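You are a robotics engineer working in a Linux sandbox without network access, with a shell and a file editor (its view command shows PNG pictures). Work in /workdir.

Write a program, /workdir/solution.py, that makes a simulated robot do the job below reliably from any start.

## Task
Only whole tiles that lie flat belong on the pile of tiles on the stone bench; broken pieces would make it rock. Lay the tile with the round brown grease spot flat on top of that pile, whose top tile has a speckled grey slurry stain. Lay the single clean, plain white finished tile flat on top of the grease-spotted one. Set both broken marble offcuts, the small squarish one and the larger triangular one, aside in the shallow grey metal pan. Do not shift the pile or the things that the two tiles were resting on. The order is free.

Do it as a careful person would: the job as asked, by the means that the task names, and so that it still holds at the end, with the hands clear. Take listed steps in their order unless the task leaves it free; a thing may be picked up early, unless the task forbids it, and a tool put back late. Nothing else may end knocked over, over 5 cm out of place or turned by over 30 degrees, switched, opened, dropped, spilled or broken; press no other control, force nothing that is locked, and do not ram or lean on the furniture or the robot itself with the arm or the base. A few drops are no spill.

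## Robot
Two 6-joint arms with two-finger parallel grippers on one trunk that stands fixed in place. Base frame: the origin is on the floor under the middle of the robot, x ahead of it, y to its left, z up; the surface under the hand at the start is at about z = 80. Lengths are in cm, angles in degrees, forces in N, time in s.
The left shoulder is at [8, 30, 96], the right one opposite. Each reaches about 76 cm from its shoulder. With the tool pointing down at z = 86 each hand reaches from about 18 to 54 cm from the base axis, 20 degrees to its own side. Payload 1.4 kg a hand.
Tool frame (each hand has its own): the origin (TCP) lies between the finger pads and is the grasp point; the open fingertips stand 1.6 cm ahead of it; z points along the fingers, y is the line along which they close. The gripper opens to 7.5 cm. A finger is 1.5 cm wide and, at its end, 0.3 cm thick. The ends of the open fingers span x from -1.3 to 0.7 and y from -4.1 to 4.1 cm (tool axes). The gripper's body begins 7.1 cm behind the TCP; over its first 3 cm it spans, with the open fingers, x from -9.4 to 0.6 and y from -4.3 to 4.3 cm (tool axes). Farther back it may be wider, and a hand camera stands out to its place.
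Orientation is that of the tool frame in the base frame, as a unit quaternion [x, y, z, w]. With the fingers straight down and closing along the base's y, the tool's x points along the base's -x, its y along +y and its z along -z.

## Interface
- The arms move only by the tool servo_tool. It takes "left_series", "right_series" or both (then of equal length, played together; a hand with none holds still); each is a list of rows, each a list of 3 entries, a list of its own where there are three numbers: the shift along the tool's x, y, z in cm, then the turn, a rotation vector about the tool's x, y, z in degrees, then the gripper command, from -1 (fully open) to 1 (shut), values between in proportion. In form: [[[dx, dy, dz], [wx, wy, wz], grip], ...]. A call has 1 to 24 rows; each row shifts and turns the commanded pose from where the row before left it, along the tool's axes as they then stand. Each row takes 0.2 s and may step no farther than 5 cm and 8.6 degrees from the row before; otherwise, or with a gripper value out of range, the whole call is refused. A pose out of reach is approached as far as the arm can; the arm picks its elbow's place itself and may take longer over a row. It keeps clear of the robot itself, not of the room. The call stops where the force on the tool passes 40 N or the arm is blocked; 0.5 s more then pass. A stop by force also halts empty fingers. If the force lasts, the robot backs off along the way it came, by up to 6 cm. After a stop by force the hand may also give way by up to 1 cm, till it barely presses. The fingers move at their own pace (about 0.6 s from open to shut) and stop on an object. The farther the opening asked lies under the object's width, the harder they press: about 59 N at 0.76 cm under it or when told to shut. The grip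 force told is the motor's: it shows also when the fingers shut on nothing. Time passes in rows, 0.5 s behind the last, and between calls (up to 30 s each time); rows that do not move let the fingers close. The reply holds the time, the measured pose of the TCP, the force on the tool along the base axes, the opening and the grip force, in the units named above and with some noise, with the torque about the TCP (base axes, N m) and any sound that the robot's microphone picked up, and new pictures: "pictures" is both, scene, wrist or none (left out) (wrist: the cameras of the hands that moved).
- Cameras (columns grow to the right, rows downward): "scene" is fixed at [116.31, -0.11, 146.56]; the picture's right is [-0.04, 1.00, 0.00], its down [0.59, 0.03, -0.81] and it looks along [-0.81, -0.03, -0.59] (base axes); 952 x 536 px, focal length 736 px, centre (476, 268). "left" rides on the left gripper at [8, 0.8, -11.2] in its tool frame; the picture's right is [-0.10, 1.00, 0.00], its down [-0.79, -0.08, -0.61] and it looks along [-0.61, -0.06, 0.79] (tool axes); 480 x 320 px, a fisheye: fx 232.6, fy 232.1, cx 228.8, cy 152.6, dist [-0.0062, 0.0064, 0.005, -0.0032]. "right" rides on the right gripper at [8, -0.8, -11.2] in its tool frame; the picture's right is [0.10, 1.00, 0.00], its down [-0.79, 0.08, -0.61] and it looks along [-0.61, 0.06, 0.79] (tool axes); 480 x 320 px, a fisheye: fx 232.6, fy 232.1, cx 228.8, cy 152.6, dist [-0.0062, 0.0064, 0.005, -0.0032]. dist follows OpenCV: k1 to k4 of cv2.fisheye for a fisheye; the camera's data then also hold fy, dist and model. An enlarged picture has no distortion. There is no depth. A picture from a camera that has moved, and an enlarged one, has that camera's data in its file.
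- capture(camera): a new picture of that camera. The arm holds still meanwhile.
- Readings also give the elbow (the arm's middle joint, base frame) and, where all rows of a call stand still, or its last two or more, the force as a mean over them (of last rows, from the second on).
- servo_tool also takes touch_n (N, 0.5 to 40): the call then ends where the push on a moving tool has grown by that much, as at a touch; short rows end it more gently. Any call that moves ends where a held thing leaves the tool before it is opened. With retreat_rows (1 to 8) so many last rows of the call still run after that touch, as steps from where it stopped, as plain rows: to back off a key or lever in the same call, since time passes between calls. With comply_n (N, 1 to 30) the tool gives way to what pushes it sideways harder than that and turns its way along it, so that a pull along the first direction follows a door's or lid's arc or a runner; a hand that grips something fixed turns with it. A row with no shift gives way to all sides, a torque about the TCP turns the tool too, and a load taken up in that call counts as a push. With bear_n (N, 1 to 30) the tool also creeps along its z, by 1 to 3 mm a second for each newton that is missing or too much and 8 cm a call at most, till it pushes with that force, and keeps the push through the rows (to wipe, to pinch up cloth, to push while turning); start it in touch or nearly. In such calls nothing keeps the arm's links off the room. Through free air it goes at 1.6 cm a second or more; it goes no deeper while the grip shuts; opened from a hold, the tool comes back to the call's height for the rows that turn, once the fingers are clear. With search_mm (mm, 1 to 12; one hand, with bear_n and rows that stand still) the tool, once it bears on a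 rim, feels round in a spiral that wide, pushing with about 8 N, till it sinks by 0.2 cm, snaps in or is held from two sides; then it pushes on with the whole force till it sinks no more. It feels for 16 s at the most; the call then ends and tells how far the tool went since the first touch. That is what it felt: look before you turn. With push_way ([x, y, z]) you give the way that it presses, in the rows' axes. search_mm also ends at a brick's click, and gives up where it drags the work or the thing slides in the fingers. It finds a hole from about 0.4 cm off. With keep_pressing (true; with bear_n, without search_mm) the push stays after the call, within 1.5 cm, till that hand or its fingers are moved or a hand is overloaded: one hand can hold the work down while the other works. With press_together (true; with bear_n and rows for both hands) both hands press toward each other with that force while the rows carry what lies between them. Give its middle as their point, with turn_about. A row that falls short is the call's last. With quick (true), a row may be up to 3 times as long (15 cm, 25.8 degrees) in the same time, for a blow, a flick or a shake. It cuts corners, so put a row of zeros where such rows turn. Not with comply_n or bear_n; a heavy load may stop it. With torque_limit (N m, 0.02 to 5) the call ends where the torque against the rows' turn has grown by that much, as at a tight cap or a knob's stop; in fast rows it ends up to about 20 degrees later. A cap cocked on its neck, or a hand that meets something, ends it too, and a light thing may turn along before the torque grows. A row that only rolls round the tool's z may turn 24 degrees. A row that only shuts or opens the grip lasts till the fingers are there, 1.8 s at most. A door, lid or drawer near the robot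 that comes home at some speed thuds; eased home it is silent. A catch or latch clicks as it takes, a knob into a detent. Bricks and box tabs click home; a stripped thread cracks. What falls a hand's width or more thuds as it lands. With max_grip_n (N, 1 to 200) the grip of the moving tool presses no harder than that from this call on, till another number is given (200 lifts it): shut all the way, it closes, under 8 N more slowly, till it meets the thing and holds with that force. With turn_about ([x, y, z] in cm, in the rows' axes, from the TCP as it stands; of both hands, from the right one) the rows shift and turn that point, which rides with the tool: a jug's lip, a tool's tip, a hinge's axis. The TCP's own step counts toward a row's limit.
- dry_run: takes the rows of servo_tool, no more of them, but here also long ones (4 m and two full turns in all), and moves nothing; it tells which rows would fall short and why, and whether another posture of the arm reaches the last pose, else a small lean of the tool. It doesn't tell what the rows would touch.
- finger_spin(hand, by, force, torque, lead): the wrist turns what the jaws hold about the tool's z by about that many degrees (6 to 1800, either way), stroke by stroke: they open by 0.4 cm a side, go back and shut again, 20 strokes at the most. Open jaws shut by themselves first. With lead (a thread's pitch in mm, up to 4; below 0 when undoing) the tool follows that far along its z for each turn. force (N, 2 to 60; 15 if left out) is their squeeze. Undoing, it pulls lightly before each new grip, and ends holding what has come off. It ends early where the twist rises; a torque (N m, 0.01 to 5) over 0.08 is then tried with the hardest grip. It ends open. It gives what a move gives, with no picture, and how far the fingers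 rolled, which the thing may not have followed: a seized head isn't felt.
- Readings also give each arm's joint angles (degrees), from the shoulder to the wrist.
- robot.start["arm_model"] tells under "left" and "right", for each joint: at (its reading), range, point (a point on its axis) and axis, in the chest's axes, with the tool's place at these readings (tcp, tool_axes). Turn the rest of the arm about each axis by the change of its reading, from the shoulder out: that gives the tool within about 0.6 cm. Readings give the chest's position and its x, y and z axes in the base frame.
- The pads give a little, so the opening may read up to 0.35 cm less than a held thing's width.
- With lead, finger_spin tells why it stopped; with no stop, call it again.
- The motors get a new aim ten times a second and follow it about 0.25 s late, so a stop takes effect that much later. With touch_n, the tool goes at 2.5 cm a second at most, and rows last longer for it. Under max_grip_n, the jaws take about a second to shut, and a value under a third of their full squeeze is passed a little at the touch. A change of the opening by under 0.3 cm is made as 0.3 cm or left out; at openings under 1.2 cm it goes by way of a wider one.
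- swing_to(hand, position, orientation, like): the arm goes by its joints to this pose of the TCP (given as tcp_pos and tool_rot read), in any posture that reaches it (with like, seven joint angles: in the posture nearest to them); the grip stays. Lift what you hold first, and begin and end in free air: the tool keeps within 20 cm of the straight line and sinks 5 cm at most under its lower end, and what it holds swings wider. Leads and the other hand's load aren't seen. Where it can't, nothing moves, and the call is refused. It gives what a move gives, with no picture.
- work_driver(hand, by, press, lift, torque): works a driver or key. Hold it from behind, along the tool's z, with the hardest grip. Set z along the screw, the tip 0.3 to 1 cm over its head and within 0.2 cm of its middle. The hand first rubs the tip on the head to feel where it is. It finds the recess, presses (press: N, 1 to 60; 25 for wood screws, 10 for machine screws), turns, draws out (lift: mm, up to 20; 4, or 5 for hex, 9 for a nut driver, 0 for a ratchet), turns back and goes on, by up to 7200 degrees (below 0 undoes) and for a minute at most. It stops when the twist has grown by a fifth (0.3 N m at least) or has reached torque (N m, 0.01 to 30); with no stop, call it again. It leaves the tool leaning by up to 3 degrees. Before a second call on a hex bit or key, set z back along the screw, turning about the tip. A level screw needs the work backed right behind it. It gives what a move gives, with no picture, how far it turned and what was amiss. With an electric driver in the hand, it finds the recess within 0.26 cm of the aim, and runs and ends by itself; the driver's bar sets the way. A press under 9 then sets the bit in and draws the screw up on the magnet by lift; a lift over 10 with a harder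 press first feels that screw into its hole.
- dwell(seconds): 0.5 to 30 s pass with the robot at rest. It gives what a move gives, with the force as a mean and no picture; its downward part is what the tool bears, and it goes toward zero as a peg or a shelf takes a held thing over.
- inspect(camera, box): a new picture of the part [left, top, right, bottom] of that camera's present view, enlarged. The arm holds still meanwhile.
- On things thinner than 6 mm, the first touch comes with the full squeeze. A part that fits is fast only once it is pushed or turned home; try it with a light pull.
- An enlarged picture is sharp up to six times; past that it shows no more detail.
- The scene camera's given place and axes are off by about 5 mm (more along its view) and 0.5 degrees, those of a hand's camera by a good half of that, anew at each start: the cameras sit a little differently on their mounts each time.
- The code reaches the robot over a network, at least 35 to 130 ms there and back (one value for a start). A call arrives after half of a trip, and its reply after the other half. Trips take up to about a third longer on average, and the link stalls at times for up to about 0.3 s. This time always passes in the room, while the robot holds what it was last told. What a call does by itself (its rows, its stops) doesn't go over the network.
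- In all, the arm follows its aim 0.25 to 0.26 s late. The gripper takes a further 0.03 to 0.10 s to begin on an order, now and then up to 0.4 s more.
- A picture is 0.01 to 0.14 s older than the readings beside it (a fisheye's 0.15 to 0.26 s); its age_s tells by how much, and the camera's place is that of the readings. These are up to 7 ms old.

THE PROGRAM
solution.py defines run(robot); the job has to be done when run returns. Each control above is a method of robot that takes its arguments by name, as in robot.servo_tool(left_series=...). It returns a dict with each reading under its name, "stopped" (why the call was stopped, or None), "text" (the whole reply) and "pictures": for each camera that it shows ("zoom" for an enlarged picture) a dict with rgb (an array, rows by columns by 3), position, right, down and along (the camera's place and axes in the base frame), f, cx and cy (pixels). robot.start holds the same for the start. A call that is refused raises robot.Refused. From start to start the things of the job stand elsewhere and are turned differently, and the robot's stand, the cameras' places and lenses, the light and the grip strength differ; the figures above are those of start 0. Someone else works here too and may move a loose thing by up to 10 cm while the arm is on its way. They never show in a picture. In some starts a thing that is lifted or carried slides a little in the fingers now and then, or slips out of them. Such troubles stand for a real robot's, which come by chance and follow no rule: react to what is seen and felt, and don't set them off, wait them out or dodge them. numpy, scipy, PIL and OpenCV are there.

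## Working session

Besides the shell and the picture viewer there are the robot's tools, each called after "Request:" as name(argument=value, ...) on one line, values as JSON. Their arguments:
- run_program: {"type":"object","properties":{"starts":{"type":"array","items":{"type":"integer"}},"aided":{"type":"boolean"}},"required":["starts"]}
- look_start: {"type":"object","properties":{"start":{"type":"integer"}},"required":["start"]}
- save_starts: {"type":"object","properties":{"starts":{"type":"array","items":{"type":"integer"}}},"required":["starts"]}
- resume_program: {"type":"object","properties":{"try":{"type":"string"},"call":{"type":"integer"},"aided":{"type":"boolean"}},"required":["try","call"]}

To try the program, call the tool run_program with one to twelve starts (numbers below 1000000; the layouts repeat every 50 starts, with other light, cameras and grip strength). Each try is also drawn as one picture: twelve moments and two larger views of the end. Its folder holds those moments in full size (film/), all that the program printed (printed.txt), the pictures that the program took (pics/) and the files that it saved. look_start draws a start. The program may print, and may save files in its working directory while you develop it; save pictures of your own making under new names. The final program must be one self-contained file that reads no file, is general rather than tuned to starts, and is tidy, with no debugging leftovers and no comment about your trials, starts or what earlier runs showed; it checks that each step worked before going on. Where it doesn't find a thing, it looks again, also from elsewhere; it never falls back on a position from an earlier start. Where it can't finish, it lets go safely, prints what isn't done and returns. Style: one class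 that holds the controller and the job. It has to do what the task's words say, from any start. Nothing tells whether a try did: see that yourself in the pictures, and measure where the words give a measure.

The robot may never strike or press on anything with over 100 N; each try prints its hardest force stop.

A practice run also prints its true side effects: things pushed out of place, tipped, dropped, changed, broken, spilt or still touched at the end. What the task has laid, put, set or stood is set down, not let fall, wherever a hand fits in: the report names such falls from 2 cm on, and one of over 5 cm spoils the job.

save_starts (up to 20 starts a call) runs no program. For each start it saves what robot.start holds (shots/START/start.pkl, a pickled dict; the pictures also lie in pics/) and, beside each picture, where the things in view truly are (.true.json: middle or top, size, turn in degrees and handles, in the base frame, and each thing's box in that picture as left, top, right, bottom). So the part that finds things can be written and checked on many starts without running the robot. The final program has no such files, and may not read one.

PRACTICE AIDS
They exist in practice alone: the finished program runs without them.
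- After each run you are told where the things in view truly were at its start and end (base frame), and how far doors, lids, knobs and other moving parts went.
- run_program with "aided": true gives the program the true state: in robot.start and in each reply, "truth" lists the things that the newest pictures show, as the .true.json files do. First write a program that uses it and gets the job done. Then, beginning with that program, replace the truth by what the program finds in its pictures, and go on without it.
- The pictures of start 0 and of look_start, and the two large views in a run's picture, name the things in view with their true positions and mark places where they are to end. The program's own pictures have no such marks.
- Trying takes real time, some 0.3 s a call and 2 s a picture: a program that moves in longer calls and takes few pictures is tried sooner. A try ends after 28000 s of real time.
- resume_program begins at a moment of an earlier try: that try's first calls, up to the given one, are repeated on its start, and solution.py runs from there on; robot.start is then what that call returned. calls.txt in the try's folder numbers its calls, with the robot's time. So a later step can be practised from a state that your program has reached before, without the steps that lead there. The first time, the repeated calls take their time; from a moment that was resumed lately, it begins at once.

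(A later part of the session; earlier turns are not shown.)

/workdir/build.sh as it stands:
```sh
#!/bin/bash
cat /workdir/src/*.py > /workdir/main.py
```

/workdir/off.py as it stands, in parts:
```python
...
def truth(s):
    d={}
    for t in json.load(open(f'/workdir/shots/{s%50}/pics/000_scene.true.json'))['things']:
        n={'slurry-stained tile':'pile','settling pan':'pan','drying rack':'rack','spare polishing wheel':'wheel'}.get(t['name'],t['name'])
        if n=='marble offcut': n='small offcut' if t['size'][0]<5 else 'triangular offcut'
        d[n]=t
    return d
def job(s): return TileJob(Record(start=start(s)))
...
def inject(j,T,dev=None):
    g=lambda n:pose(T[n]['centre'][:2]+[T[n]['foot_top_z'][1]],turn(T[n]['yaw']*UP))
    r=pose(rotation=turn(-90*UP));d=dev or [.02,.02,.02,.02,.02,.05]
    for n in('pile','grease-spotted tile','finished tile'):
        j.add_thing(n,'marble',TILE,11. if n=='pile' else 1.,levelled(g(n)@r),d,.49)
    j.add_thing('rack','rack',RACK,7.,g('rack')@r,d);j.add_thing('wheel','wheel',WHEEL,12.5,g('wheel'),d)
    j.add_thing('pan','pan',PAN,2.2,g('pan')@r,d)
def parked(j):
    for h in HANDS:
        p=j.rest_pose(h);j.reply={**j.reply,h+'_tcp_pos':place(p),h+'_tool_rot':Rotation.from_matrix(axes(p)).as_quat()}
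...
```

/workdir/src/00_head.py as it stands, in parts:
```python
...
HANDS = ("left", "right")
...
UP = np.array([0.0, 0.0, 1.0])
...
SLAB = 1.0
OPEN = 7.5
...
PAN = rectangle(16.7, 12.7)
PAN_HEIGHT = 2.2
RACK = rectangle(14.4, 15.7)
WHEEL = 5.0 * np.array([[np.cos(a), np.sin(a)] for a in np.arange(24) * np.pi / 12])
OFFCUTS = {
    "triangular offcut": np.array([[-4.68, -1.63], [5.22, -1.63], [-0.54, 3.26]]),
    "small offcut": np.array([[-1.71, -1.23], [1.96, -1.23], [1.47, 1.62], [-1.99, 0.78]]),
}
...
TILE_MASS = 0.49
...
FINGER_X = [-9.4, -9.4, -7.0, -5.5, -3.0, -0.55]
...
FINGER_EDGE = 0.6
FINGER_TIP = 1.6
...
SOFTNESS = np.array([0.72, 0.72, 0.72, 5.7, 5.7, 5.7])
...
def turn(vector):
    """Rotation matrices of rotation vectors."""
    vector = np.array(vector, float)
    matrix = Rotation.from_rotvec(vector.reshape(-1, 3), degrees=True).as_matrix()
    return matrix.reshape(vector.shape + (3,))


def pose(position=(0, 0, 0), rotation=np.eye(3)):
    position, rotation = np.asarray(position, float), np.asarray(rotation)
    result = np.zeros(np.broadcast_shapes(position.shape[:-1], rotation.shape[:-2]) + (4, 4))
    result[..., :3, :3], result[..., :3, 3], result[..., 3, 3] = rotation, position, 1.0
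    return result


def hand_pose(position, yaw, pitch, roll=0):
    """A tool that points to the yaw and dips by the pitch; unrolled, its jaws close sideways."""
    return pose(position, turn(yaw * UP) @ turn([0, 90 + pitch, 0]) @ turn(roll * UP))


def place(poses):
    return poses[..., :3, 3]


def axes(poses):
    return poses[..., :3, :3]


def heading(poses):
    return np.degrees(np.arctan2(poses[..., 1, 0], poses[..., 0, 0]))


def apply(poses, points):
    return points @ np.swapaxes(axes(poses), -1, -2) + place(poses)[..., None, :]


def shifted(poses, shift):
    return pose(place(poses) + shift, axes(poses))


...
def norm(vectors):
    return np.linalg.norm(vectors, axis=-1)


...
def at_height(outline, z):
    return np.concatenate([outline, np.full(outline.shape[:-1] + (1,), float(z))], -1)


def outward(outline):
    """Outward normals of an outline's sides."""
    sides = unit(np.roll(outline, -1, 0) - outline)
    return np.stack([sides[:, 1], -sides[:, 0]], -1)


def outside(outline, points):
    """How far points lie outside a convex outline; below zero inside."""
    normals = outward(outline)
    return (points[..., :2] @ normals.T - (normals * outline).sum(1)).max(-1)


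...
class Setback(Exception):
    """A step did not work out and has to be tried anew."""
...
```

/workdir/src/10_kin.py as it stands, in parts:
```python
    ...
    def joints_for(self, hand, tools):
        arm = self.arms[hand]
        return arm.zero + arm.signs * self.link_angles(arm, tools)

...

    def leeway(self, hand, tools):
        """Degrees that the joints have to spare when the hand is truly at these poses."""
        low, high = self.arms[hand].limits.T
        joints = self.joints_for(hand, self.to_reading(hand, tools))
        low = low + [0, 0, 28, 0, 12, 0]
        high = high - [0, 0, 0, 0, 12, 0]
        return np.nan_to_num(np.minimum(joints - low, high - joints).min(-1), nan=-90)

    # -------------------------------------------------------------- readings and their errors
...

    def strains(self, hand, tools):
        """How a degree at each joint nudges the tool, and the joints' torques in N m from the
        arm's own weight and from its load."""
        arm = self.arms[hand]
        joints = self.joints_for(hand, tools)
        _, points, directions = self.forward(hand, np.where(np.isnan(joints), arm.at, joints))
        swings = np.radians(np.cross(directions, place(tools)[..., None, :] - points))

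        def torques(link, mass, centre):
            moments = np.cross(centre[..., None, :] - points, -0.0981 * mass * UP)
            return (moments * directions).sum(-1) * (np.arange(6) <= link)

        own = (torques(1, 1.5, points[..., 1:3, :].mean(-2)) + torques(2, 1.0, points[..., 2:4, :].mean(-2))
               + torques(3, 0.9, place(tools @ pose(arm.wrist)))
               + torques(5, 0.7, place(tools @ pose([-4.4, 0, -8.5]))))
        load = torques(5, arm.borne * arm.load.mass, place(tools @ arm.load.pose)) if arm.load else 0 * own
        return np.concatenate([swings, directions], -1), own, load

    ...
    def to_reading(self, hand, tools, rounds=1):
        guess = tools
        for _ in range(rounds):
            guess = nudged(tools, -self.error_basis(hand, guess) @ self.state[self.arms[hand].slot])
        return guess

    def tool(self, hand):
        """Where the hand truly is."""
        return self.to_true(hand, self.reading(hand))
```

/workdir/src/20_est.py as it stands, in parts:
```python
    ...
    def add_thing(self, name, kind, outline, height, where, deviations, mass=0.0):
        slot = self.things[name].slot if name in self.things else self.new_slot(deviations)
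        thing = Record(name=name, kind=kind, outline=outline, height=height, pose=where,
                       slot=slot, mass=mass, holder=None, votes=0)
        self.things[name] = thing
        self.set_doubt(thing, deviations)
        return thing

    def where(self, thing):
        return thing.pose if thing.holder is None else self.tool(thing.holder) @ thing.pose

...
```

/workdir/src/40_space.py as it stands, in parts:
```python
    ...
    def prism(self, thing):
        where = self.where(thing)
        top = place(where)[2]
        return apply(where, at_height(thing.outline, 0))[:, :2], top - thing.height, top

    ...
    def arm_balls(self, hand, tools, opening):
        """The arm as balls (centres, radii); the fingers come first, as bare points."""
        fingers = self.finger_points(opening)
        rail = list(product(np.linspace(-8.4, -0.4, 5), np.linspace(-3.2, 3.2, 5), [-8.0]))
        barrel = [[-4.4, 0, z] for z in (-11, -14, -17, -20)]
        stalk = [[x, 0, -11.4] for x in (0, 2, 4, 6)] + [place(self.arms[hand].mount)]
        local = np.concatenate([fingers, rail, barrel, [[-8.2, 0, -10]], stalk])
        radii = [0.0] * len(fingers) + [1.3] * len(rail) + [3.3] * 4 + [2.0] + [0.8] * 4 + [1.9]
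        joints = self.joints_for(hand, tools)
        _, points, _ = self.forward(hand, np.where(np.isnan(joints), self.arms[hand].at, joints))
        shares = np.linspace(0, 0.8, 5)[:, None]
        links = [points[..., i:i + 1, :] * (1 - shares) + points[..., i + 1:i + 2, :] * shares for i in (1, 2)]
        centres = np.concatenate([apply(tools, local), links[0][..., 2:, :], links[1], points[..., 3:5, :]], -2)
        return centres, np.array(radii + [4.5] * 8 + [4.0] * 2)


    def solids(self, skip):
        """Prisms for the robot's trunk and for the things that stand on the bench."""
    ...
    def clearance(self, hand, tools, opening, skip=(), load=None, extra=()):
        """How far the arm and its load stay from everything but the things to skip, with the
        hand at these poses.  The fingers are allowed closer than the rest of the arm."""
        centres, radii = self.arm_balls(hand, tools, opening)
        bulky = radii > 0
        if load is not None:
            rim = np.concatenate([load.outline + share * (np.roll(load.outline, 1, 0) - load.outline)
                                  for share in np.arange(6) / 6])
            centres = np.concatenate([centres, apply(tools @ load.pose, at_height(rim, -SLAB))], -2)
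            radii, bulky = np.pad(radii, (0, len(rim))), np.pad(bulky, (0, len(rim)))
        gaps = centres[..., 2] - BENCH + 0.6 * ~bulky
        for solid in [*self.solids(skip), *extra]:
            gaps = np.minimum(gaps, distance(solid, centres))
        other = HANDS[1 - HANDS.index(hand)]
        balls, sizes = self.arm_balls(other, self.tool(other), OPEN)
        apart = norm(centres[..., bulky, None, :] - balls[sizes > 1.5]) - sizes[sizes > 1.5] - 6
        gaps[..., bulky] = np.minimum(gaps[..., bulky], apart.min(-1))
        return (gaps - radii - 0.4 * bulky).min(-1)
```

```bash
cd /workdir; cat src/60_tiles.py; cat devjob.py; cat off.py; cat solution.py
```

```text
    # -------------------------------------------------------------- the tiles

    def pinches(self, tile, support):
        """Ways to pinch a tile by its faces clear of its support: the tool's pose in the tile's
        axes, the overhang that the lower finger needs on the pile, and a cost."""
        frame = levelled(tile.pose)
        beneath = apply(np.linalg.inv(frame) @ support.pose, at_height(support.outline, 0))[:, :2]
        z, x = np.meshgrid(np.arange(FINGER_TIP, -6.7, -0.3), np.arange(FINGER_EDGE, -9.5, -0.285))
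        face = np.c_[x.ravel(), 0 * x.ravel(), z.ravel()][(x >= np.interp(z, FINGER_Z, FINGER_X)).ravel()]
        spots = np.array(list(product(np.arange(-8, -4, 0.2), np.arange(-6.6, 6.7, 0.2), [-SLAB / 2])))
        found = []
        for roll, yaw in product((-90, 90), range(-60, 61, 10)):
            grips = hand_pose(spots, yaw, 0, roll)
            points = apply(grips, face)[..., :2]
            under = outside(TILE, points) < 0
            count = under.sum(1)
            middle = (points * under[..., None]).sum(1) / np.maximum(count, 1)[:, None]
            spread = (points - middle[:, None]) * under[..., None]
            spread = np.swapaxes(spread, 1, 2) @ spread / np.maximum(count, 1)[:, None, None]
            sag = norm(np.linalg.solve(spread + 1e-3 * np.eye(2), middle[..., None])[..., 0])
            gap = outside(beneath, points).min(1)
            overhang = np.where(np.abs(points[..., 1]) < 6.6, points[..., 0], -9).max(1) + 7.5 + 0.7
            cost = sag + 40 * np.maximum(0.9 - gap, 0) + 8 * np.maximum(overhang - 3.5, 0)
            usable = (count > 25) & (gap > 0.5) & (overhang < 5.2) & ~(under & (face[:, 2] < -4)).any(1)
            found += [Record(grip=grips[i], overhang=overhang[i], cost=cost[i], pivot=min(7.5, beneath[:, 0].max()))
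                      for i in np.flatnonzero(usable)[np.argsort(cost[usable])][:40:4]]
        return found

    def laid_pose(self, overhang, tip):
        """Where the tile is to be when it is let go over the pile."""
        return tipped(levelled(self.things[self.top].pose) @ pose([-overhang, 0, SLAB]), 7.5, tip)

    @staticmethod
    def pinch_path(grip):
        """The poses from which a hand looks at a tile and slides on to it."""
        ahead = unit(grip[:3, 2] * [1, 1, 0])
        before = nudged(grip, np.r_[-4.5 * ahead, 4 * np.cross(UP, ahead)])
        return np.array([shifted(before, 8 * UP), before, grip])

    @staticmethod
    def carry_path(start, end):
        height = max(place(start)[2], place(end)[2]) + 4.5
        return np.array([start, *(shifted(tool, (height - place(tool)[2]) * UP) for tool in (start, end)), end])

    def along(self, corners):
        return np.concatenate([corners[:1], *(self.between(a, b, 6) for a, b in zip(corners, corners[1:]))])

    def plan_tile(self, tile, support, hands=HANDS, like=None):
        """The cheapest pinch with which one arm can take the tile to the pile.  Where the wrist
        cannot hold the tool level, the tile is tipped as it is taken or laid."""
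        frame, tips, plans = levelled(tile.pose), np.array([0, 2.5, 5, 7.5, 10, 12.5]), []
        options = self.pinches(tile, support)
        if like is not None:
            options = [o for o in options if norm(step_between(o.grip, like)[3:]) < 15]
        for hand in hands if options else ():
            takes = np.array([[self.pinch_path(tipped(frame, o.pivot, tip) @ o.grip) for tip in tips]
                              for o in options])
            lays = np.array([[self.pinch_path(self.laid_pose(o.overhang, tip) @ o.grip) for tip in tips]
                             for o in options])
            costs = [2.5 * tips + 3 * np.maximum(6 - spare, 0) + 1000 * (spare < 1.5)
                     for spare in (self.leeway(hand, ends[:, :, 1:]).min(-1) for ends in (takes, lays))]
            for option, take, lay, take_cost, lay_cost in zip(options, takes, lays, *costs):
                j = lay_cost.argmin()
                plans += [Record(hand=hand, grip=option.grip, overhang=option.overhang, pivot=option.pivot,
                                 take=take[i], take_tip=tips[i], lay=lay[j], lay_tip=tips[j],
                                 opening=min(OPEN, 3.2 + 0.45 * tips[i]),
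                                 cost=option.cost + take_cost[i] + lay_cost[j]) for i in range(len(tips))]
        for plan in sorted(plans, key=lambda plan: plan.cost)[:200]:
            load = Record(outline=TILE, pose=np.linalg.inv(plan.grip))
            carry = self.along(self.carry_path(plan.take[2], plan.lay[2]))
            paths = [(self.along(plan.take), plan.opening, None), (carry, SLAB, None),
                     (carry[4:-4], SLAB, load), (self.along(plan.lay[1:]), 4.0, None)]
            if plan.cost < 1000 and all(
                    self.leeway(plan.hand, path).min() > 0
                    and self.clearance(plan.hand, path, opening, [tile.name], held).min() > 0.4
                    for path, opening, held in paths):
                return plan
        raise Setback(f"no way to pinch the {tile.name}")

    def take_hold(self, hand, thing, where, deviations):
        thing.holder, thing.pose = hand, np.linalg.inv(self.tool(hand)) @ where
        self.arms[hand].load, self.arms[hand].borne = thing, 0.0
        self.set_doubt(thing, deviations)

    def let_go(self, thing, z, deviations):
        """Note that a thing now lies flat with its top at height z."""
        where = self.where(thing)
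        self.arms[thing.holder].load, thing.holder = None, None
        thing.pose = pose([*place(where)[:2], z], turn(heading(where) * UP))
        self.set_doubt(thing, deviations)

    def plan_push(self, start, end):
        """A hand and its way for pushing a tile with the sloping edges of both open fingers.
        Start and end lie on the tile's upper edge, with x along the push."""
        plans = []
        for hand, pitch in product(HANDS, (52, 48, 56, 60, 44, 66)):
            contact = np.array([np.interp(0.7, FINGER_Z, FINGER_X), 0, 0.7])
            grip = hand_pose([0, 0, 0], 0, pitch) @ pose(-contact)
            before = start @ pose([-2.0, 0, 0]) @ grip
            path = np.array([shifted(before, 5 * UP), before, end @ grip])
            spare = self.leeway(hand, self.along(path)).min()
            if spare > 0 and self.clearance(hand, self.along(path)[:7], OPEN).min() > 0.5:
                plans.append((min(spare, 12) - abs(pitch - 52), hand, path))
        if not plans:
            raise Setback("no way to push the tile into line")
        return max(plans, key=lambda plan: plan[0])[1:]

    def take_tile(self, tile, support):
        plan = self.plan_tile(tile, support)
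        hand = plan.hand
        self.rest(HANDS[1 - HANDS.index(hand)])
        self.arms[hand].opening = plan.opening
        self.travel(hand, plan.take[0])
        self.look(hand, self.large_things())
        for stage in (1, 2):
            plan.take = self.pinch_path(tipped(levelled(tile.pose), plan.pivot, plan.take_tip) @ plan.grip)
            self.reach(hand, plan.take[stage], pace=2.0 if stage == 1 else 0.8, settle=3)
            self.look(hand, self.large_things())
        self.grip(hand, 0.0, steps=6)
        if not 0.5 < self.width(hand) < 1.4:
            raise Setback(f"the fingers did not close on the {tile.name}")
        self.take_hold(hand, tile, tipped(levelled(tile.pose), plan.pivot, plan.take_tip), [0.3, 0.3, 0.2, 3, 3, 2])
        return plan

    def lay_tile(self, tile, plan):
        hand = plan.hand
        goal = self.laid_pose(plan.overhang, plan.lay_tip)
        _, raised, over, _ = self.carry_path(self.tool(hand), goal @ plan.grip)
        self.bear(hand, 1.0)
        for tool in (raised, over):
            self.reach(hand, tool, pace=1.2, settle=2)
            self.loosen(tile, [0.3, 0.3, 0.1, 2, 2, 2])
            self.watch([tile])
            self.look(hand, self.large_things())
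        for height in (1.5, 0.0):
            goal = self.laid_pose(plan.overhang, plan.lay_tip)
            self.reach(hand, shifted(goal, height * UP) @ np.linalg.inv(tile.pose), pace=0.8, settle=3)
            self.watch([tile])
            self.look(hand, self.large_things())
        here = self.tool(hand)
        self.bear(hand, 0.0)
        self.let_go(tile, place(self.laid_pose(0, 0))[2], [0.4, 0.4, 0.1, 0.05, 0.05, 2])
        for opening in (1.6, 2.4, 3.4, 5.0):
            self.grip(hand, opening)
            self.reach(hand, here)
        for tool in self.pinch_path(here)[::-1]:
            self.reach(hand, tool, pace=1.2, settle=1)
        self.watch([tile])

    def square_tile(self, tile):
        edge = pose([-7.5, 0, 0])
        hand, path = self.plan_push(levelled(tile.pose) @ edge, self.laid_pose(0.4, 0) @ edge)
        self.rest(HANDS[1 - HANDS.index(hand)])
        self.arms[hand].opening = OPEN
        self.travel(hand, path[0])
        self.look(hand, self.large_things())
        self.reach(hand, path[1], settle=2)
        self.look(hand, self.large_things())
        self.reach(hand, path[2], pace=0.5, settle=2)
        self.wrist_view(hand)
        self.reach(hand, path[1])
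        self.reach(hand, path[0])
        tile.pose = self.laid_pose(0, 0)
        self.set_doubt(tile, [0.6, 0.6, 0.1, 0.05, 0.05, 2])
        self.watch([tile])
import sys;sys.path.insert(0,'/workdir')
from off import *
import os,traceback
def named(lst):
    d={}
    for t in lst:
        n={'slurry-stained tile':'pile','settling pan':'pan','drying rack':'rack','spare polishing wheel':'wheel'}.get(t['name'],t['name'])
        if n=='marble offcut': n='small offcut' if max(t['size'])<5 else 'triangular offcut'
        d[n]=t
    return d
class Dev(TileJob):
    n=0;calls=0;T={};log=[];draw=True
    def call(self,control,**a):
        self.calls+=1
        if self.calls>900: raise SystemExit('too many calls')
        if not hasattr(self,'cmd'): self.cmd={h:self.reading(h) for h in HANDS};self.soft=[]
        r=super().call(control,**a)
        for h in HANDS:
            for d,w,g in a.get(h+'_series',[]): self.cmd[h]=self.cmd[h]@pose(d,turn(w))
            if h+'_series' in a: self.soft.append((self.calls,h,self.joints_for(h,self.cmd[h]),self.joints_for(h,self.reading(h)),self.strains(h,self.reading(h))[2],place(self.tool(h))))
        if control in('capture','inspect'):
            if 'truth' in r:
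                tr=r['truth'];self.T={**self.T,**named(tr['things'] if isinstance(tr,dict) else tr)}
            self.log.append((control,a,{k:v for k,v in r.items() if k!='text'}))
        if r.get('stopped'): print('   STOPPED',self.calls,r['stopped'])
        return r
    def err(self,t):
        if t.name not in self.T: return ''
        T=self.T[t.name];w=self.where(t);c=apply(w,np.array([[0,0,-(t.height if t.name!='pile' else 1)/2]]))[0]
        return '%s/%.1f'%(np.round(c-T['centre'],2),(heading(w)+90-T['yaw']+90)%180-90)+(' tilt %.1f/%s'%(np.degrees(np.arccos(min(1,w[2,2]))),T['tilt']) if T['tilt'] or w[2,2]<.9999 else '')
    def observe(self,view,things,**k):
        things=list(things);before={h:self.tool(h) for h in HANDS}
        sh=super().observe(view,things,**k)
        self.n+=1
        if self.draw: cv2.imwrite('o%03d_%s.jpg'%(self.n,view.source),overlay(self,view,[t for t in things if t.name in sh],2 if view.source!='scene' else 1))
        print(' obs',self.n,'call',self.calls,view.source,'' if view.source=='scene' else 'dtool %s'%step_between(before[view.source],self.tool(view.source)))
        for t in things:
            if t.name in sh: print('     %-8s %.2f %s'%(t.name[:8],sh[t.name],self.err(t)))
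        return sh
    def reach(self,hand,goal,pace=2.,settle=0):
        super().reach(hand,goal,pace,settle)
        print(' reach',hand,'call',self.calls,place(goal),'miss',step_between(goal,self.tool(hand)),'F',self.reply[hand+'_contact_force'],'w',self.width(hand))
    def grip(self,hand,opening,steps=1):
        a=self.tool(hand);super().grip(hand,opening,steps)
        print(' grip',hand,'call',self.calls,opening,'->',self.width(hand),self.reply[hand+'_grip_force'],'moved',step_between(a,self.tool(hand)),'F',self.reply[hand+'_contact_force'])
    def bear(self,hand,share):
        a=self.tool(hand);r=super().bear(hand,share)
        print(' bear',hand,'call',self.calls,share,'moved',step_between(a,self.tool(hand)),'F',self.reply[hand+'_contact_force'],self.reply[hand+'_grip_force']);return r
    def dump(self): pickle.dump((self.robot.start,self.log),open('log.pkl','wb'));pickle.dump(self.soft,open('soft.pkl','wb'))
from main import *
import pickle,json,time,sys
np.set_printoptions(precision=2,suppress=True,linewidth=170)
def start(s): return pickle.load(open(f'/workdir/shots/{s%50}/start.pkl','rb'))
def truth(s):
    d={}
    for t in json.load(open(f'/workdir/shots/{s%50}/pics/000_scene.true.json'))['things']:
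        n={'slurry-stained tile':'pile','settling pan':'pan','drying rack':'rack','spare polishing wheel':'wheel'}.get(t['name'],t['name'])
        if n=='marble offcut': n='small offcut' if t['size'][0]<5 else 'triangular offcut'
        d[n]=t
    return d
def job(s): return TileJob(Record(start=start(s)))
def overlay(j,view,things,k=2):
    im=cv2.resize(view.picture['rgb'][:,:,::-1],None,fx=k,fy=k,interpolation=cv2.INTER_CUBIC);cam=j.camera(view.source)
    for t in things:
        rows=j.edge_points(view,t)
        for u in pixels(view.picture,cam,apply(j.where(t),rows[:,0])): cv2.circle(im,tuple(((u+.5)*k*16-8).astype(int)),16,(0,0,255),-1,cv2.LINE_AA,4)
    return im
def inject(j,T,dev=None):
    g=lambda n:pose(T[n]['centre'][:2]+[T[n]['foot_top_z'][1]],turn(T[n]['yaw']*UP))
    r=pose(rotation=turn(-90*UP));d=dev or [.02,.02,.02,.02,.02,.05]
    for n in('pile','grease-spotted tile','finished tile'):
        j.add_thing(n,'marble',TILE,11. if n=='pile' else 1.,levelled(g(n)@r),d,.49)
    j.add_thing('rack','rack',RACK,7.,g('rack')@r,d);j.add_thing('wheel','wheel',WHEEL,12.5,g('wheel'),d)
    j.add_thing('pan','pan',PAN,2.2,g('pan')@r,d)
def parked(j):
    for h in HANDS:
        p=j.rest_pose(h);j.reply={**j.reply,h+'_tcp_pos':place(p),h+'_tool_rot':Rotation.from_matrix(axes(p)).as_quat()}
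def logged(run,s): return pickle.load(open(f'/workdir/runs/{run:03d}_start{s}/log.pkl','rb'))
S8=[2,5,7,8,9,10,12,14,19,25,28,39]
import sys;sys.path.insert(0,'/workdir')
from devjob import *
def run(robot):
    sys.stdout=open('dev.txt','w')
    j=Dev(robot);j.draw=False
    try:
        for h in HANDS: j.reach(h,shifted(j.tool(h),[-2,0,11]),3)
        for h in HANDS: j.rest(h)
        v=j.view('scene',j.call('capture',camera='scene')['pictures']['scene'])
        if j.find_tiles(v):
            for t in list(j.things.values()): j.zoom_view('scene',apply(t.pose,at_height(1.25*TILE,0)))
        j.things={}
        for h,s in(('left',1),('right',-1)):
            for p,yaw,pitch in(([34,30*s,101],0,85),([36,9*s,103],-25*s,82),([44,20*s,108],-10*s,62)):
                j.travel(h,hand_pose(p,yaw,pitch));j.wrist_view(h)
            j.rest(h)
    except Exception: traceback.print_exc(file=sys.stdout)
    j.dump();sys.stdout.close();sys.stdout=sys.__stdout__
```

View /workdir/start0/pics/000_scene.png

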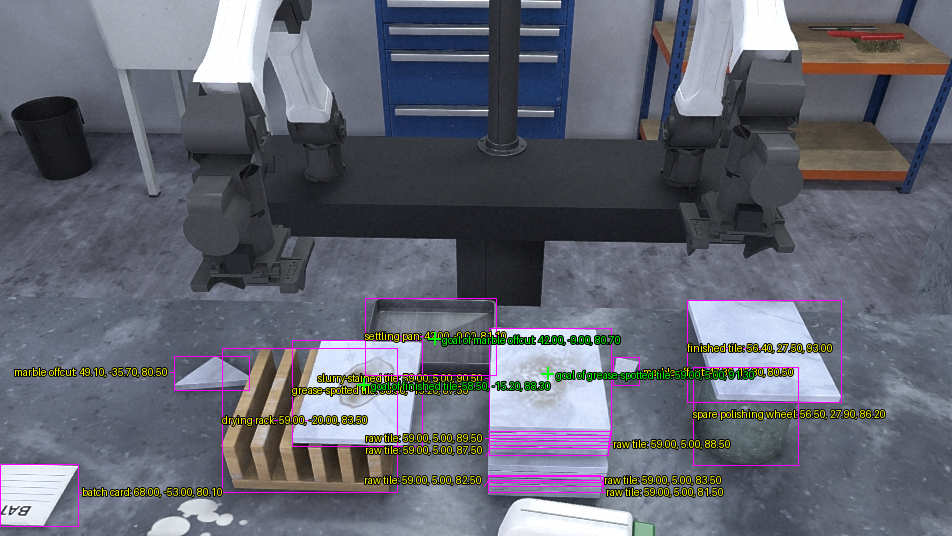

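```bash
cd /workdir; cat t18.py; cat t12.py; cat shots/0/pics/000_scene.true.json | head -c 3500; ls runs; cat grid.py
```

```text
from off import *
class R(TileJob):
    def reach(s,*a,**k): pass
    def rest(s,*a,**k): pass
    def zoom_view(s,src,pts,margin=20):
        zs=[r for c,a,r in s.log if c=='inspect']
        def f(r):
            p=r['pictures']['zoom'];return norm(pixels(p,s.camera('scene'),pts).mean(0)-[476,268])
        r=min(zs,key=f);s.reply={**s.reply,**r}
        return s.view('scene',r['pictures']['zoom']) if f(r)<400 else None
    def sweep(s,hands=HANDS,higher=0):
        w=[(a,r) for c,a,r in s.log if c=='capture' and a['camera']!='scene']
        for i in(2,1,0,5,4,3):
            a,r=w[i];s.reply={**s.reply,**r};yield s.view(a['camera'],r['pictures'][a['camera']])
    def name_tiles(s,views):
        print('   ',[(f.votes,round(s.stain(views,f),2),round(float(s.rack_under(views,f)[0]),2)) for f in s.things.values()]);super().name_tiles(views)
for s in S8:
    st,log=logged(8,s);j=R(Record(start=st));j.log=log;T=truth(s);t0=time.time()
    T['grease-spotted tile support']=T['rack'];T['finished tile support']=T['wheel']
    try: j.survey()
    except Setback as e: print(s,e);continue
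    E={n:place(t.pose)-(T[n]['centre'][:2]+[T[n]['foot_top_z'][1]]) for n,t in j.things.items()};m=E['pile']
    print(s,'%.0fs'%(time.time()-t0),m,' '.join('%s:%s'%(j.things[n].kind[:5] if 'supp' in n else n[:4],(e-m).round(1)) for n,e in E.items() if n!='pile'),'rackyaw %.1f'%heading(j.things['grease-spotted tile support'].pose))
from off import *
for s in (3,4,6,0,5,16,22,1):
    j=job(s);T=truth(s);inject(j,T);parked(j)
    for n,su in(('grease-spotted tile','rack'),('finished tile','wheel')):
        t0=time.time()
        try:
            p=j.plan_tile(j.things[n],j.things[su])
            print(s,T['pile']['centre'][:2],n[:6],p.hand,place(p.grip),'z',p.grip[:2,2],'up',p.grip[2,1].round(),'ov %.1f'%p.overhang,p.take_tip,p.lay_tip,'cost %.0f'%p.cost,'%.1fs'%(time.time()-t0),end=' ')
            t=j.things[n];t.pose=j.laid_pose(p.overhang,0);end=j.laid_pose(0,0);e=pose([-7.5,0,0])
            h,path=j.plan_push(t.pose@e,end@e);print('push',h,path[0][:3,2]);t.pose=end;j.top=n
        except Setback as e: print(s,n,e)
{"time_s": 0.0, "things": [{"name": "grease-spotted tile", "centre": [58.5, -15.2, 87.5], "size": [12.0, 15.0, 1.0], "yaw": 90.0, "tilt": 0, "foot_top_z": [87.0, 88.0], "box": [292, 340, 422, 446]}, {"name": "slurry-stained tile", "centre": [59.0, 5.0, 90.5], "size": [12.0, 15.0, 1.0], "yaw": 90.0, "tilt": 0, "foot_top_z": [90.0, 91.0], "box": [489, 328, 611, 435]}, {"name": "finished tile", "centre": [56.4, 27.5, 93.0], "size": [12.0, 15.0, 1.0], "yaw": 90.0, "tilt": 0, "foot_top_z": [92.5, 93.5], "box": [687, 300, 841, 402]}, {"name": "marble offcut", "centre": [47.3, 15.8, 80.5], "size": [4.0, 2.9, 1.0], "yaw": 153.0, "tilt": 0, "foot_top_z": [80.0, 81.0], "box": [613, 357, 639, 385]}, {"name": "settling pan", "centre": [42.0, -9.0, 81.1], "size": [13.0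, 17.0, 2.2], "yaw": 180.0, "tilt": 0, "foot_top_z": [80.0, 82.2], "box": [365, 298, 496, 375]}, {"name": "marble offcut", "centre": [49.1, -35.7, 80.5], "size": [9.9, 4.9, 1.0], "yaw": 98.0, "tilt": 0, "foot_top_z": [80.0, 81.0], "box": [174, 356, 249, 390]}, {"name": "drying rack", "centre": [59.0, -20.0, 83.5], "size": [17.0, 15.0, 7.0], "yaw": 90.0, "tilt": 0, "foot_top_z": [80.0, 87.0], "box": [222, 348, 397, 492]}, {"name": "spare polishing wheel", "centre": [56.5, 27.9, 86.2], "size": [10.0, 10.0, 12.5], "yaw": 90.0, "tilt": 0, "foot_top_z": [80.0, 92.5], "box": [693, 367, 798, 465]}, {"name": "batch card", "centre": [68.0, -53.0, 80.1], "size": [12.7, 7.6, 0.2], "yaw": -90.0, "tilt": 0, "foot_top_z": [80.0, 80.2], "box": [0, 464, 78, 526]}, {"name": "raw tile", "centre": [59.0, 5.0, 88.5], "size": [12.0, 15.0, 1.0], "yaw": 90.0, "tilt": 0, "foot_top_z": [88.0, 89.0], "box": [489, 438, 609, 448]}, {"name": "raw tile", "centre": [59.0, 5.0, 89.5], "size": [12.0, 15.0, 1.0], "yaw": 90.0, "tilt": 0, "foot_top_z": [89.0, 90.0], "box": [489, 431, 610, 441]}, {"name": "raw tile", "centre": [59.0, 5.0, 87.5], "size": [12.0, 15.0, 1.0], "yaw": 90.0, "tilt": 0, "foot_top_z": [87.0, 88.0], "box": [489, 445, 608, 455]}, {"name": "raw tile", "centre": [59.0, 5.0, 84.5], "size": [12.0, 15.0, 1.0], "yaw": 90.0, "tilt": 0, "foot_top_z": [84.0, 85.0]}, {"name": "raw tile", "centre": [59.0, 5.0, 83.5], "size": [12.0, 15.0, 1.0], "yaw": 90.0, "tilt": 0, "foot_top_z": [83.0, 84.0], "box": [488, 475, 600, 480]}, {"name": "raw tile", "centre": [59.0, 5.0, 82.5], "size": [12.0, 15.0, 1.0], "yaw": 90.0, "tilt": 0, "foot_top_z": [82.0, 83.0], "box": [488, 476, 603, 486]}, {"name": "raw tile", "centre": [59.0, 5.0, 81.5], "size": [12.0, 15.0, 1.0], "yaw": 90.0, "tilt": 0, "foot_top_z": [81.0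, 82.0], "box": [488, 482, 602, 492]}]}003_start0
004_start0
004_start50
005_start0
005_start3
005_start5
006_start0
007_start0
007_start3
008_start10
008_start12
008_start14
008_start19
008_start2
008_start25
008_start28
008_start39
008_start5
008_start7
008_start8
008_start9
import cv2,sys,numpy as np
def grid(files,out,cols=2,w=760):
    ims=[cv2.imread(f) if isinstance(f,str) else f for f in files];h=max(int(i.shape[0]*w/i.shape[1]) for i in ims);o=[]
    for i in ims:
        k=cv2.resize(i,(w,int(i.shape[0]*w/i.shape[1])),interpolation=cv2.INTER_AREA if i.shape[1]>w else cv2.INTER_CUBIC);o.append(np.pad(k,((0,h-len(k)),(0,0),(0,0))))
    while len(o)%cols: o.append(0*o[0])
    cv2.imwrite(out,np.vstack([np.hstack(o[i:i+cols]) for i in range(0,len(o),cols)]))
if __name__=='__main__': grid(sys.argv[3:],'/workdir/v/a.png',int(sys.argv[1]),int(sys.argv[2]))
```

```bash
cd /workdir; cp -r src src_bak1; python - <<'EOF'
import re
p='src/10_kin.py';s=open(p).read()
s=s.replace('''    def leeway(self, hand, tools):
        """Degrees that the joints have to spare when the hand is truly at these poses."""
        low, high = self.arms[hand].limits.T
        joints = self.joints_for(hand, self.to_reading(hand, tools))
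        low = low + [0, 0, 28, 0, 12, 0]
        high = high - [0, 0, 0, 0, 12, 0]
        return np.nan_to_num(np.minimum(joints - low, high - joints).min(-1), nan=-90)
''','''    def leeway(self, hand, tools, tiles=None):
        """Degrees that the joints have to spare when the hand is truly at these poses, also
        while they bear tiles at the given poses."""
        low, high = self.arms[hand].limits.T + [[0, 0, 28, 0, 12, 0], [0, 0, 0, 0, -12, 0]]
        readings = self.to_reading(hand, tools)
        aims = [self.joints_for(hand, readings)]
        if tiles is not None:
            aims.append(aims[0] - SOFTNESS * self.strains(hand, readings, (TILE_MASS, place(tiles)))[2])
        return np.nan_to_num(np.minimum(aims - low, high - aims).min((0, -1)), nan=-90)
''')
s=s.replace('''    def strains(self, hand, tools):
        """How a degree at each joint nudges the tool, and the joints' torques in N m from the
        arm's own weight and from its load."""''','''    def strains(self, hand, tools, burden=None):
        """How a degree at each joint nudges the tool, and the joints' torques in N m from the
        arm's own weight and from its load or a supposed burden (mass, centre)."""''')
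s=s.replace('''        load = torques(5, arm.borne * arm.load.mass, place(tools @ arm.load.pose)) if arm.load else 0 * own
''','''        if burden is None and arm.load:
            burden = arm.borne * arm.load.mass, place(tools @ arm.load.pose)
        load = torques(5, *burden) if burden else 0 * own
''')
open(p,'w').write(s)
EOF
cat > src/70_offcuts.py <<'EOF'

    # -------------------------------------------------------------- the offcuts

    @staticmethod
    def clasps(offcut):
        """Ways to take an offcut by its edges, with the fingertips just clear of the bench:
        the tool's pose in the offcut's axes, the width between the jaws, and a cost."""
        normals, found = outward(offcut.outline), []
        for corner, normal in zip(offcut.outline, normals):
            depths = (corner - offcut.outline) @ normal
            if depths.max() > OPEN - 2:
                continue
            skew = 1 + (normals @ normal).min()
            through = np.zeros(2) if skew < 0.06 else offcut.outline[depths.argmax()]
            middle = through + ((corner - through) @ normal - depths.max() / 2) * normal
            across = np.degrees(np.arctan2(normal[1], normal[0]))
            for side, pitch in product((-90, 90), (90, 82, 74, 66, 58, 52, 98, 106, 114)):
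                grip = hand_pose([*middle, 0], across + side, pitch) @ pose([0.1, 0, -1.1])
                tips = apply(grip, np.array([[x, 0, FINGER_TIP] for x in (FINGER_EDGE, FINGER_X[-1])]))
                found.append(Record(grip=shifted(grip, (0.15 - SLAB - tips[:, 2].min()) * UP), width=depths.max(),
                                    cost=0.15 * abs(pitch - 85) + 100 * min(skew, 0.03)))
        return found

    @staticmethod
    def descent(tool):
        """The poses by which a hand comes down to a pose near the bench."""
        return np.stack([shifted(tool, height * UP) for height in (4.2, 2.0, 0.0)], -3)

    def room_in_pan(self, points, own):
        """How far points lie inside the pan's walls and away from the other offcut."""
        room = -outside(self.prism(self.things["pan"])[0], points) - PAN_WALL
        for name in OFFCUTS:
            if name in self.things and name != own.name:
                room = np.minimum(room, outside(self.prism(self.things[name])[0], points))
        return room

    def plan_stowing(self, hand, offcut, grip, width):
        """The best pose of a hand for setting an offcut down in the pan, with its cost."""
        pan, source = self.things["pan"], self.where(offcut)
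        spots = np.array(list(product(np.arange(-6, 6.1, 0.75), np.arange(-3.75, 3.8, 0.75), [0])))
        spots = apply(pan.pose, spots) + (PAN_FLOOR + SLAB + 0.1 - PAN_HEIGHT) * UP
        turns = np.arange(-180, 180, 12)[:, None]
        wheres = pose(spots, turn((heading(source) + turns[..., None]) * UP))
        fingers = self.finger_points(width + 1.4)
        low = apply(grip, fingers)
        shape = np.concatenate([self.rim(offcut), low[low[:, 2] < PAN_HEIGHT - SLAB]])
        room = self.room_in_pan(apply(wheres, shape), offcut).min(-1)
        costs = 12 * np.maximum(2.2 - room, 0) + 0.03 * np.abs(turns) + 0.6 * norm(spots - place(source))
        tools, costs = wheres[room > 0.7] @ grip, costs[room > 0.7]
        if len(tools):
            spare = self.leeway(hand, self.descent(tools)[:, ::2]).min(-1)
            costs = costs + 1.5 * np.maximum(10 - spare, 0)
            order = np.flatnonzero(spare > 2)[np.argsort(costs[spare > 2])]
            for chosen in np.array_split(order[:400], 10) if len(order) >= 10 else [order] if len(order) else []:
                gaps = self.clearance(hand, self.descent(tools[chosen]), width + 1.4, [offcut.name]).min(-1)
                if gaps.max() > 0.6:
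                    best = chosen[np.argmin(costs[chosen] + 12 * np.maximum(1.5 - gaps, 0) + 1000 * (gaps <= 0.6))]
                    return Record(tool=tools[best], cost=costs[best])
        return None

    def plan_offcut(self, offcut):
        """The cheapest clasp with which one arm can take the offcut to the pan."""
        options, plans = self.clasps(offcut), []
        paths = self.descent(offcut.pose @ np.array([option.grip for option in options]))
        for hand in HANDS:
            for option, path, spare in zip(options, paths, self.leeway(hand, paths).min(-1)):
                for play in (2.6, 1.6) if spare > 2 else ():
                    opening = min(OPEN, option.width + play)
                    gap = self.clearance(hand, path, opening, [offcut.name]).min()
                    cost = option.cost + 1.5 * max(10 - spare, 0) + 12 * max(1.5 - gap, 0) + 5 * (2.6 - play)
                    if gap > 0.3:
                        plans.append(Record(hand=hand, grip=option.grip, width=option.width, opening=opening, cost=cost))
                    if gap > 0.7:
                        break
        complete = []
        for plan in sorted(plans, key=lambda plan: plan.cost):
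            stowing = self.plan_stowing(plan.hand, offcut, plan.grip, plan.width)
            if stowing:
                complete.append((plan.cost + stowing.cost, len(complete), plan))
                plan.stow=stowing
            if len(complete) == 6:
                break
        if not complete:
            raise Setback(f"no way to take the {offcut.name} to the pan")
        return min(complete)[2]
EOF
python - <<'EOF'
p='/workdir/src/00_head.py';s=open(p).read()
s=s.replace("PAN_HEIGHT = 2.2\n","PAN_HEIGHT, PAN_FLOOR, PAN_WALL = 2.2, 0.2, 0.4\n");open(p,'w').write(s)
p='/workdir/src/40_space.py';s=open(p).read()
s=s.replace('''            rim = np.concatenate([load.outline + share * (np.roll(load.outline, 1, 0) - load.outline)
                                  for share in np.arange(6) / 6])
            centres = np.concatenate([centres, apply(tools @ load.pose, at_height(rim, -SLAB))], -2)
''','''            rim = self.rim(load)
            centres = np.concatenate([centres, apply(tools @ load.pose, rim)], -2)
''')
s=s.replace('''    @staticmethod
    def finger_points''','''    @staticmethod
    def rim(slab):
        """Points along the lower edges of a tile or offcut, in its own axes."""
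        sides = np.roll(slab.outline, 1, 0) - slab.outline
        return at_height(np.concatenate([slab.outline + share * sides for share in np.arange(6) / 6]), -SLAB)

    @staticmethod
    def finger_points''').replace("[4.0] * 2)\n\n\n","[4.0] * 2)\n\n")
open(p,'w').write(s)
EOF
./build.sh
cat > t19.py <<'EOF'
from off import *
rng=np.random.default_rng(int(sys.argv[1]) if len(sys.argv)>1 else 0)
for s in range(40):
    j=job(s);T=truth(s);inject(j,T);parked(j)
    miss=[n for n in OFFCUTS if n not in T]
    for n in OFFCUTS:
        if n in T: j.add_thing(n,'marble',OFFCUTS[n],1.,pose(T[n]['centre'][:2]+[81],turn(rng.uniform(0,360)*UP)),[.1]*6,.05)
    out='%2d pan %s'%(s,T['pan']['centre'][:2])
    for n in OFFCUTS:
        if n not in T: continue
        t0=time.time();t=j.things[n]
        try:
            p=j.plan_offcut(t);w=t.pose@p.grip
            out+=' | %s %s %s pitch %.0f op %.1f cost %.0f+%.0f %.1fs'%(n[:3],place(t.pose)[:2].round(),p.hand[0],np.degrees(np.arctan2(-w[2,2],-w[2,0])),p.opening,p.cost,p.stow.cost,time.time()-t0)
            t.pose=p.stow.tool@np.linalg.inv(p.grip)
        except Setback as e: out+=' | %s %s FAIL'%(n[:3],place(t.pose)[:2].round())
    print(out,flush=True)
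EOF
timeout 560 python t19.py
```

```text
 0 pan [42.0, -9.0] | tri [ 49. -36.] r pitch 82 op 7.5 cost 12+19 0.6s | sma [47. 16.] FAIL
 1 pan [47.0, -4.0] | tri [ 48. -19.] r pitch 82 op 7.5 cost 12+12 0.4s | sma [50. 20.] l pitch 58 op 5.4 cost 16+27 0.6s
 2 pan [42.0, -9.0] | tri [ 40. -33.] r pitch 82 op 7.5 cost 12+17 0.6s | sma [45. 13.] l pitch 74 op 6.2 cost 11+31 0.7s
 3 pan [35.4, -8.1] | tri [ 36. -34.] r pitch 82 op 7.5 cost 12+17 0.6s | sma [38. 12.] l pitch 66 op 6.2 cost 12+28 0.6s
 4 pan [36.4, -2.6] | tri [ 38. -22.] r pitch 74 op 7.5 cost 14+15 0.6s | sma [35. 12.] l pitch 66 op 6.2 cost 12+25 1.4s
 5 pan [42.0, -4.0] | tri [ 43. -30.] r pitch 90 op 7.5 cost 13+17 0.6s | sma [41. 17.] l pitch 66 op 6.2 cost 12+29 1.1s
 6 pan [41.4, -15.4] | tri [ 40. -34.] r pitch 82 op 7.5 cost 12+15 0.6s | sma [45.  1.] r pitch 74 op 5.2 cost 17+23 0.7s
 7 pan [41.8, -17.2] | tri [ 39. -35.] r pitch 82 op 7.5 cost 12+12 0.6s | sma [45. -4.] r pitch 52 op 6.2 cost 14+23 0.8s
 8 pan [36.0, -20.3] | tri [ 38. -39.] r pitch 82 op 7.5 cost 12+15 0.6s | sma [33.  9.] r pitch 74 op 6.2 cost 11+31 0.9s
 9 pan [34.3, -3.8] | tri [ 39. -25.] r pitch 82 op 7.5 cost 12+14 0.6s | sma [32. 22.] l pitch 82 op 6.2 cost 10+29 0.6s
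10 pan [40.3, -3.1] | tri [ 51. -29.] r pitch 52 op 7.5 cost 17+20 0.4s | sma [36. 12.] l pitch 82 op 6.2 cost 10+19 0.6s
11 pan [41.6, -6.9] | tri [ 42. -31.] r pitch 74 op 7.5 cost 14+16 0.6s | sma [37.  6.] r pitch 66 op 6.2 cost 12+23 1.2s
12 pan [37.0, -9.0] | tri [ 32. -24.] r pitch 82 op 7.5 cost 12+11 0.6s | sma [42.  5.] r pitch 98 op 5.4 cost 14+27 1.0s
13 pan [37.0, -9.0] | tri [ 37. -32.] r pitch 82 op 7.5 cost 12+17 0.6s | sma [39.  4.] l pitch 82 op 6.2 cost 10+22 0.6s
14 pan [42.8, -7.2] | tri [ 38. -37.] r pitch 82 op 7.5 cost 12+19 0.6s | sma [51. 15.] FAIL
15 pan [42.0, -9.0] | tri [ 36. -26.] r pitch 82 op 7.5 cost 12+12 0.6s | sma [35.  6.] r pitch 66 op 6.2 cost 12+25 1.7s
16 pan [47.0, -14.0] | tri [ 47. -32.] r pitch 82 op 7.5 cost 12+13 0.6s | sma [45.  5.] r pitch 66 op 6.2 cost 12+24 1.1s
17 pan [40.7, -0.4] | tri [ 44. -34.] r pitch 74 op 7.5 cost 14+21 0.5s | sma [44. 12.] l pitch 58 op 6.2 cost 13+25 0.6s
18 pan [41.0, -11.1] | tri [ 44. -38.] r pitch 82 op 7.5 cost 12+20 0.6s | sma [52. 10.] FAIL
19 pan [40.1, 8.4] | tri [ 39. -25.] r pitch 74 op 7.5 cost 14+21 0.5s | sma [39. 24.] l pitch 66 op 6.2 cost 12+20 0.5s
20 pan [37.0, -4.0] | tri [ 39. -27.] r pitch 82 op 7.5 cost 12+17 0.6s | sma [38. 11.] l pitch 98 op 6.2 cost 11+23 0.7s
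21 pan [37.0, -9.0] | tri [ 39. -38.] r pitch 82 op 7.5 cost 12+20 0.6s | sma [39.  6.] r pitch 58 op 6.2 cost 13+21 1.1s
22 pan [47.0, -9.0] | tri [ 43. -25.] r pitch 90 op 7.5 cost 13+12 0.6s | sma [41.  5.] r pitch 82 op 6.2 cost 10+22 1.2s
23 pan [40.2, -15.0] | tri [ 50. -36.] r pitch 82 op 7.5 cost 12+14 0.7s | sma [39. 19.] l pitch 74 op 6.2 cost 11+33 1.0s
24 pan [45.6, -6.2] | tri [ 46. -32.] r pitch 82 op 7.5 cost 12+16 0.6s | sma [48. 13.] r pitch 58 op 6.2 cost 13+21 0.6s
25 pan [46.2, -8.0] | tri [ 54. -37.] r pitch 82 op 7.5 cost 12+20 0.6s | sma [53.  5.] r pitch 52 op 5.2 cost 23+24 0.4s
26 pan [42.0, -9.0] | tri [ 44. -30.] r pitch 66 op 7.5 cost 15+16 0.6s | sma [43. 19.] l pitch 82 op 6.2 cost 10+28 0.7s
27 pan [39.4, 1.1] | tri [ 45. -31.] r pitch 90 op 7.5 cost 13+22 0.6s | sma [44. 17.] l pitch 66 op 6.2 cost 12+19 0.6s
28 pan [42.0, -9.0] | tri [ 40. -30.] r pitch 82 op 7.5 cost 12+16 0.6s | sma [38. 15.] l pitch 82 op 6.2 cost 10+28 0.5s
29 pan [38.0, -10.9] | tri [ 34. -28.] r pitch 82 op 7.5 cost 12+12 0.7s | sma [36. 17.] l pitch 82 op 6.2 cost 10+29 0.8s
30 pan [47.0, -9.0] | tri [ 45. -35.] r pitch 82 op 7.5 cost 12+18 0.6s | sma [52. 17.] l pitch 52 op 5.4 cost 17+31 0.5s
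31 pan [39.6, -6.4] | tri [ 44. -40.] r pitch 82 op 7.5 cost 12+22 0.6s | sma [36. 12.] l pitch 82 op 6.2 cost 10+24 0.8s
32 pan [42.0, -4.0] | tri [ 45. -34.] r pitch 90 op 7.5 cost 13+20 0.6s | sma [40. 16.] l pitch 74 op 6.2 cost 11+23 0.6s
33 pan [48.2, -3.6] | tri [ 46. -26.] r pitch 82 op 7.5 cost 12+15 0.5s | sma [49. 11.] l pitch 82 op 6.2 cost 10+24 0.7s
34 pan [43.4, -8.7] | tri [ 45. -25.] r pitch 66 op 7.5 cost 15+11 0.6s | sma [39.  6.] l pitch 82 op 6.2 cost 10+21 0.7s
35 pan [37.0, -9.0] | tri [ 45. -36.] r pitch 74 op 7.5 cost 14+19 0.6s | sma [38. 11.] r pitch 66 op 6.2 cost 12+25 1.5s
36 pan [42.0, -4.0] | tri [ 40. -24.] r pitch 82 op 7.5 cost 12+16 0.6s | sma [40. 12.] l pitch 82 op 6.2 cost 10+25 0.9s
37 pan [43.0, -9.1] | tri [ 46. -29.] r pitch 58 op 7.5 cost 16+15 0.4s | sma [39.  4.] r pitch 66 op 6.2 cost 12+26 2.1s
38 pan [44.3, -4.3] | tri [ 43. -22.] r pitch 82 op 7.5 cost 12+13 0.6s | sma [46. 11.] l pitch 66 op 6.2 cost 12+26 0.9s
39 pan [41.7, -8.0] | tri [ 42. -35.] r pitch 82 op 7.5 cost 12+19 0.6s | sma [38. 15.] l pitch 82 op 6.2 cost 10+27 0.8s
```

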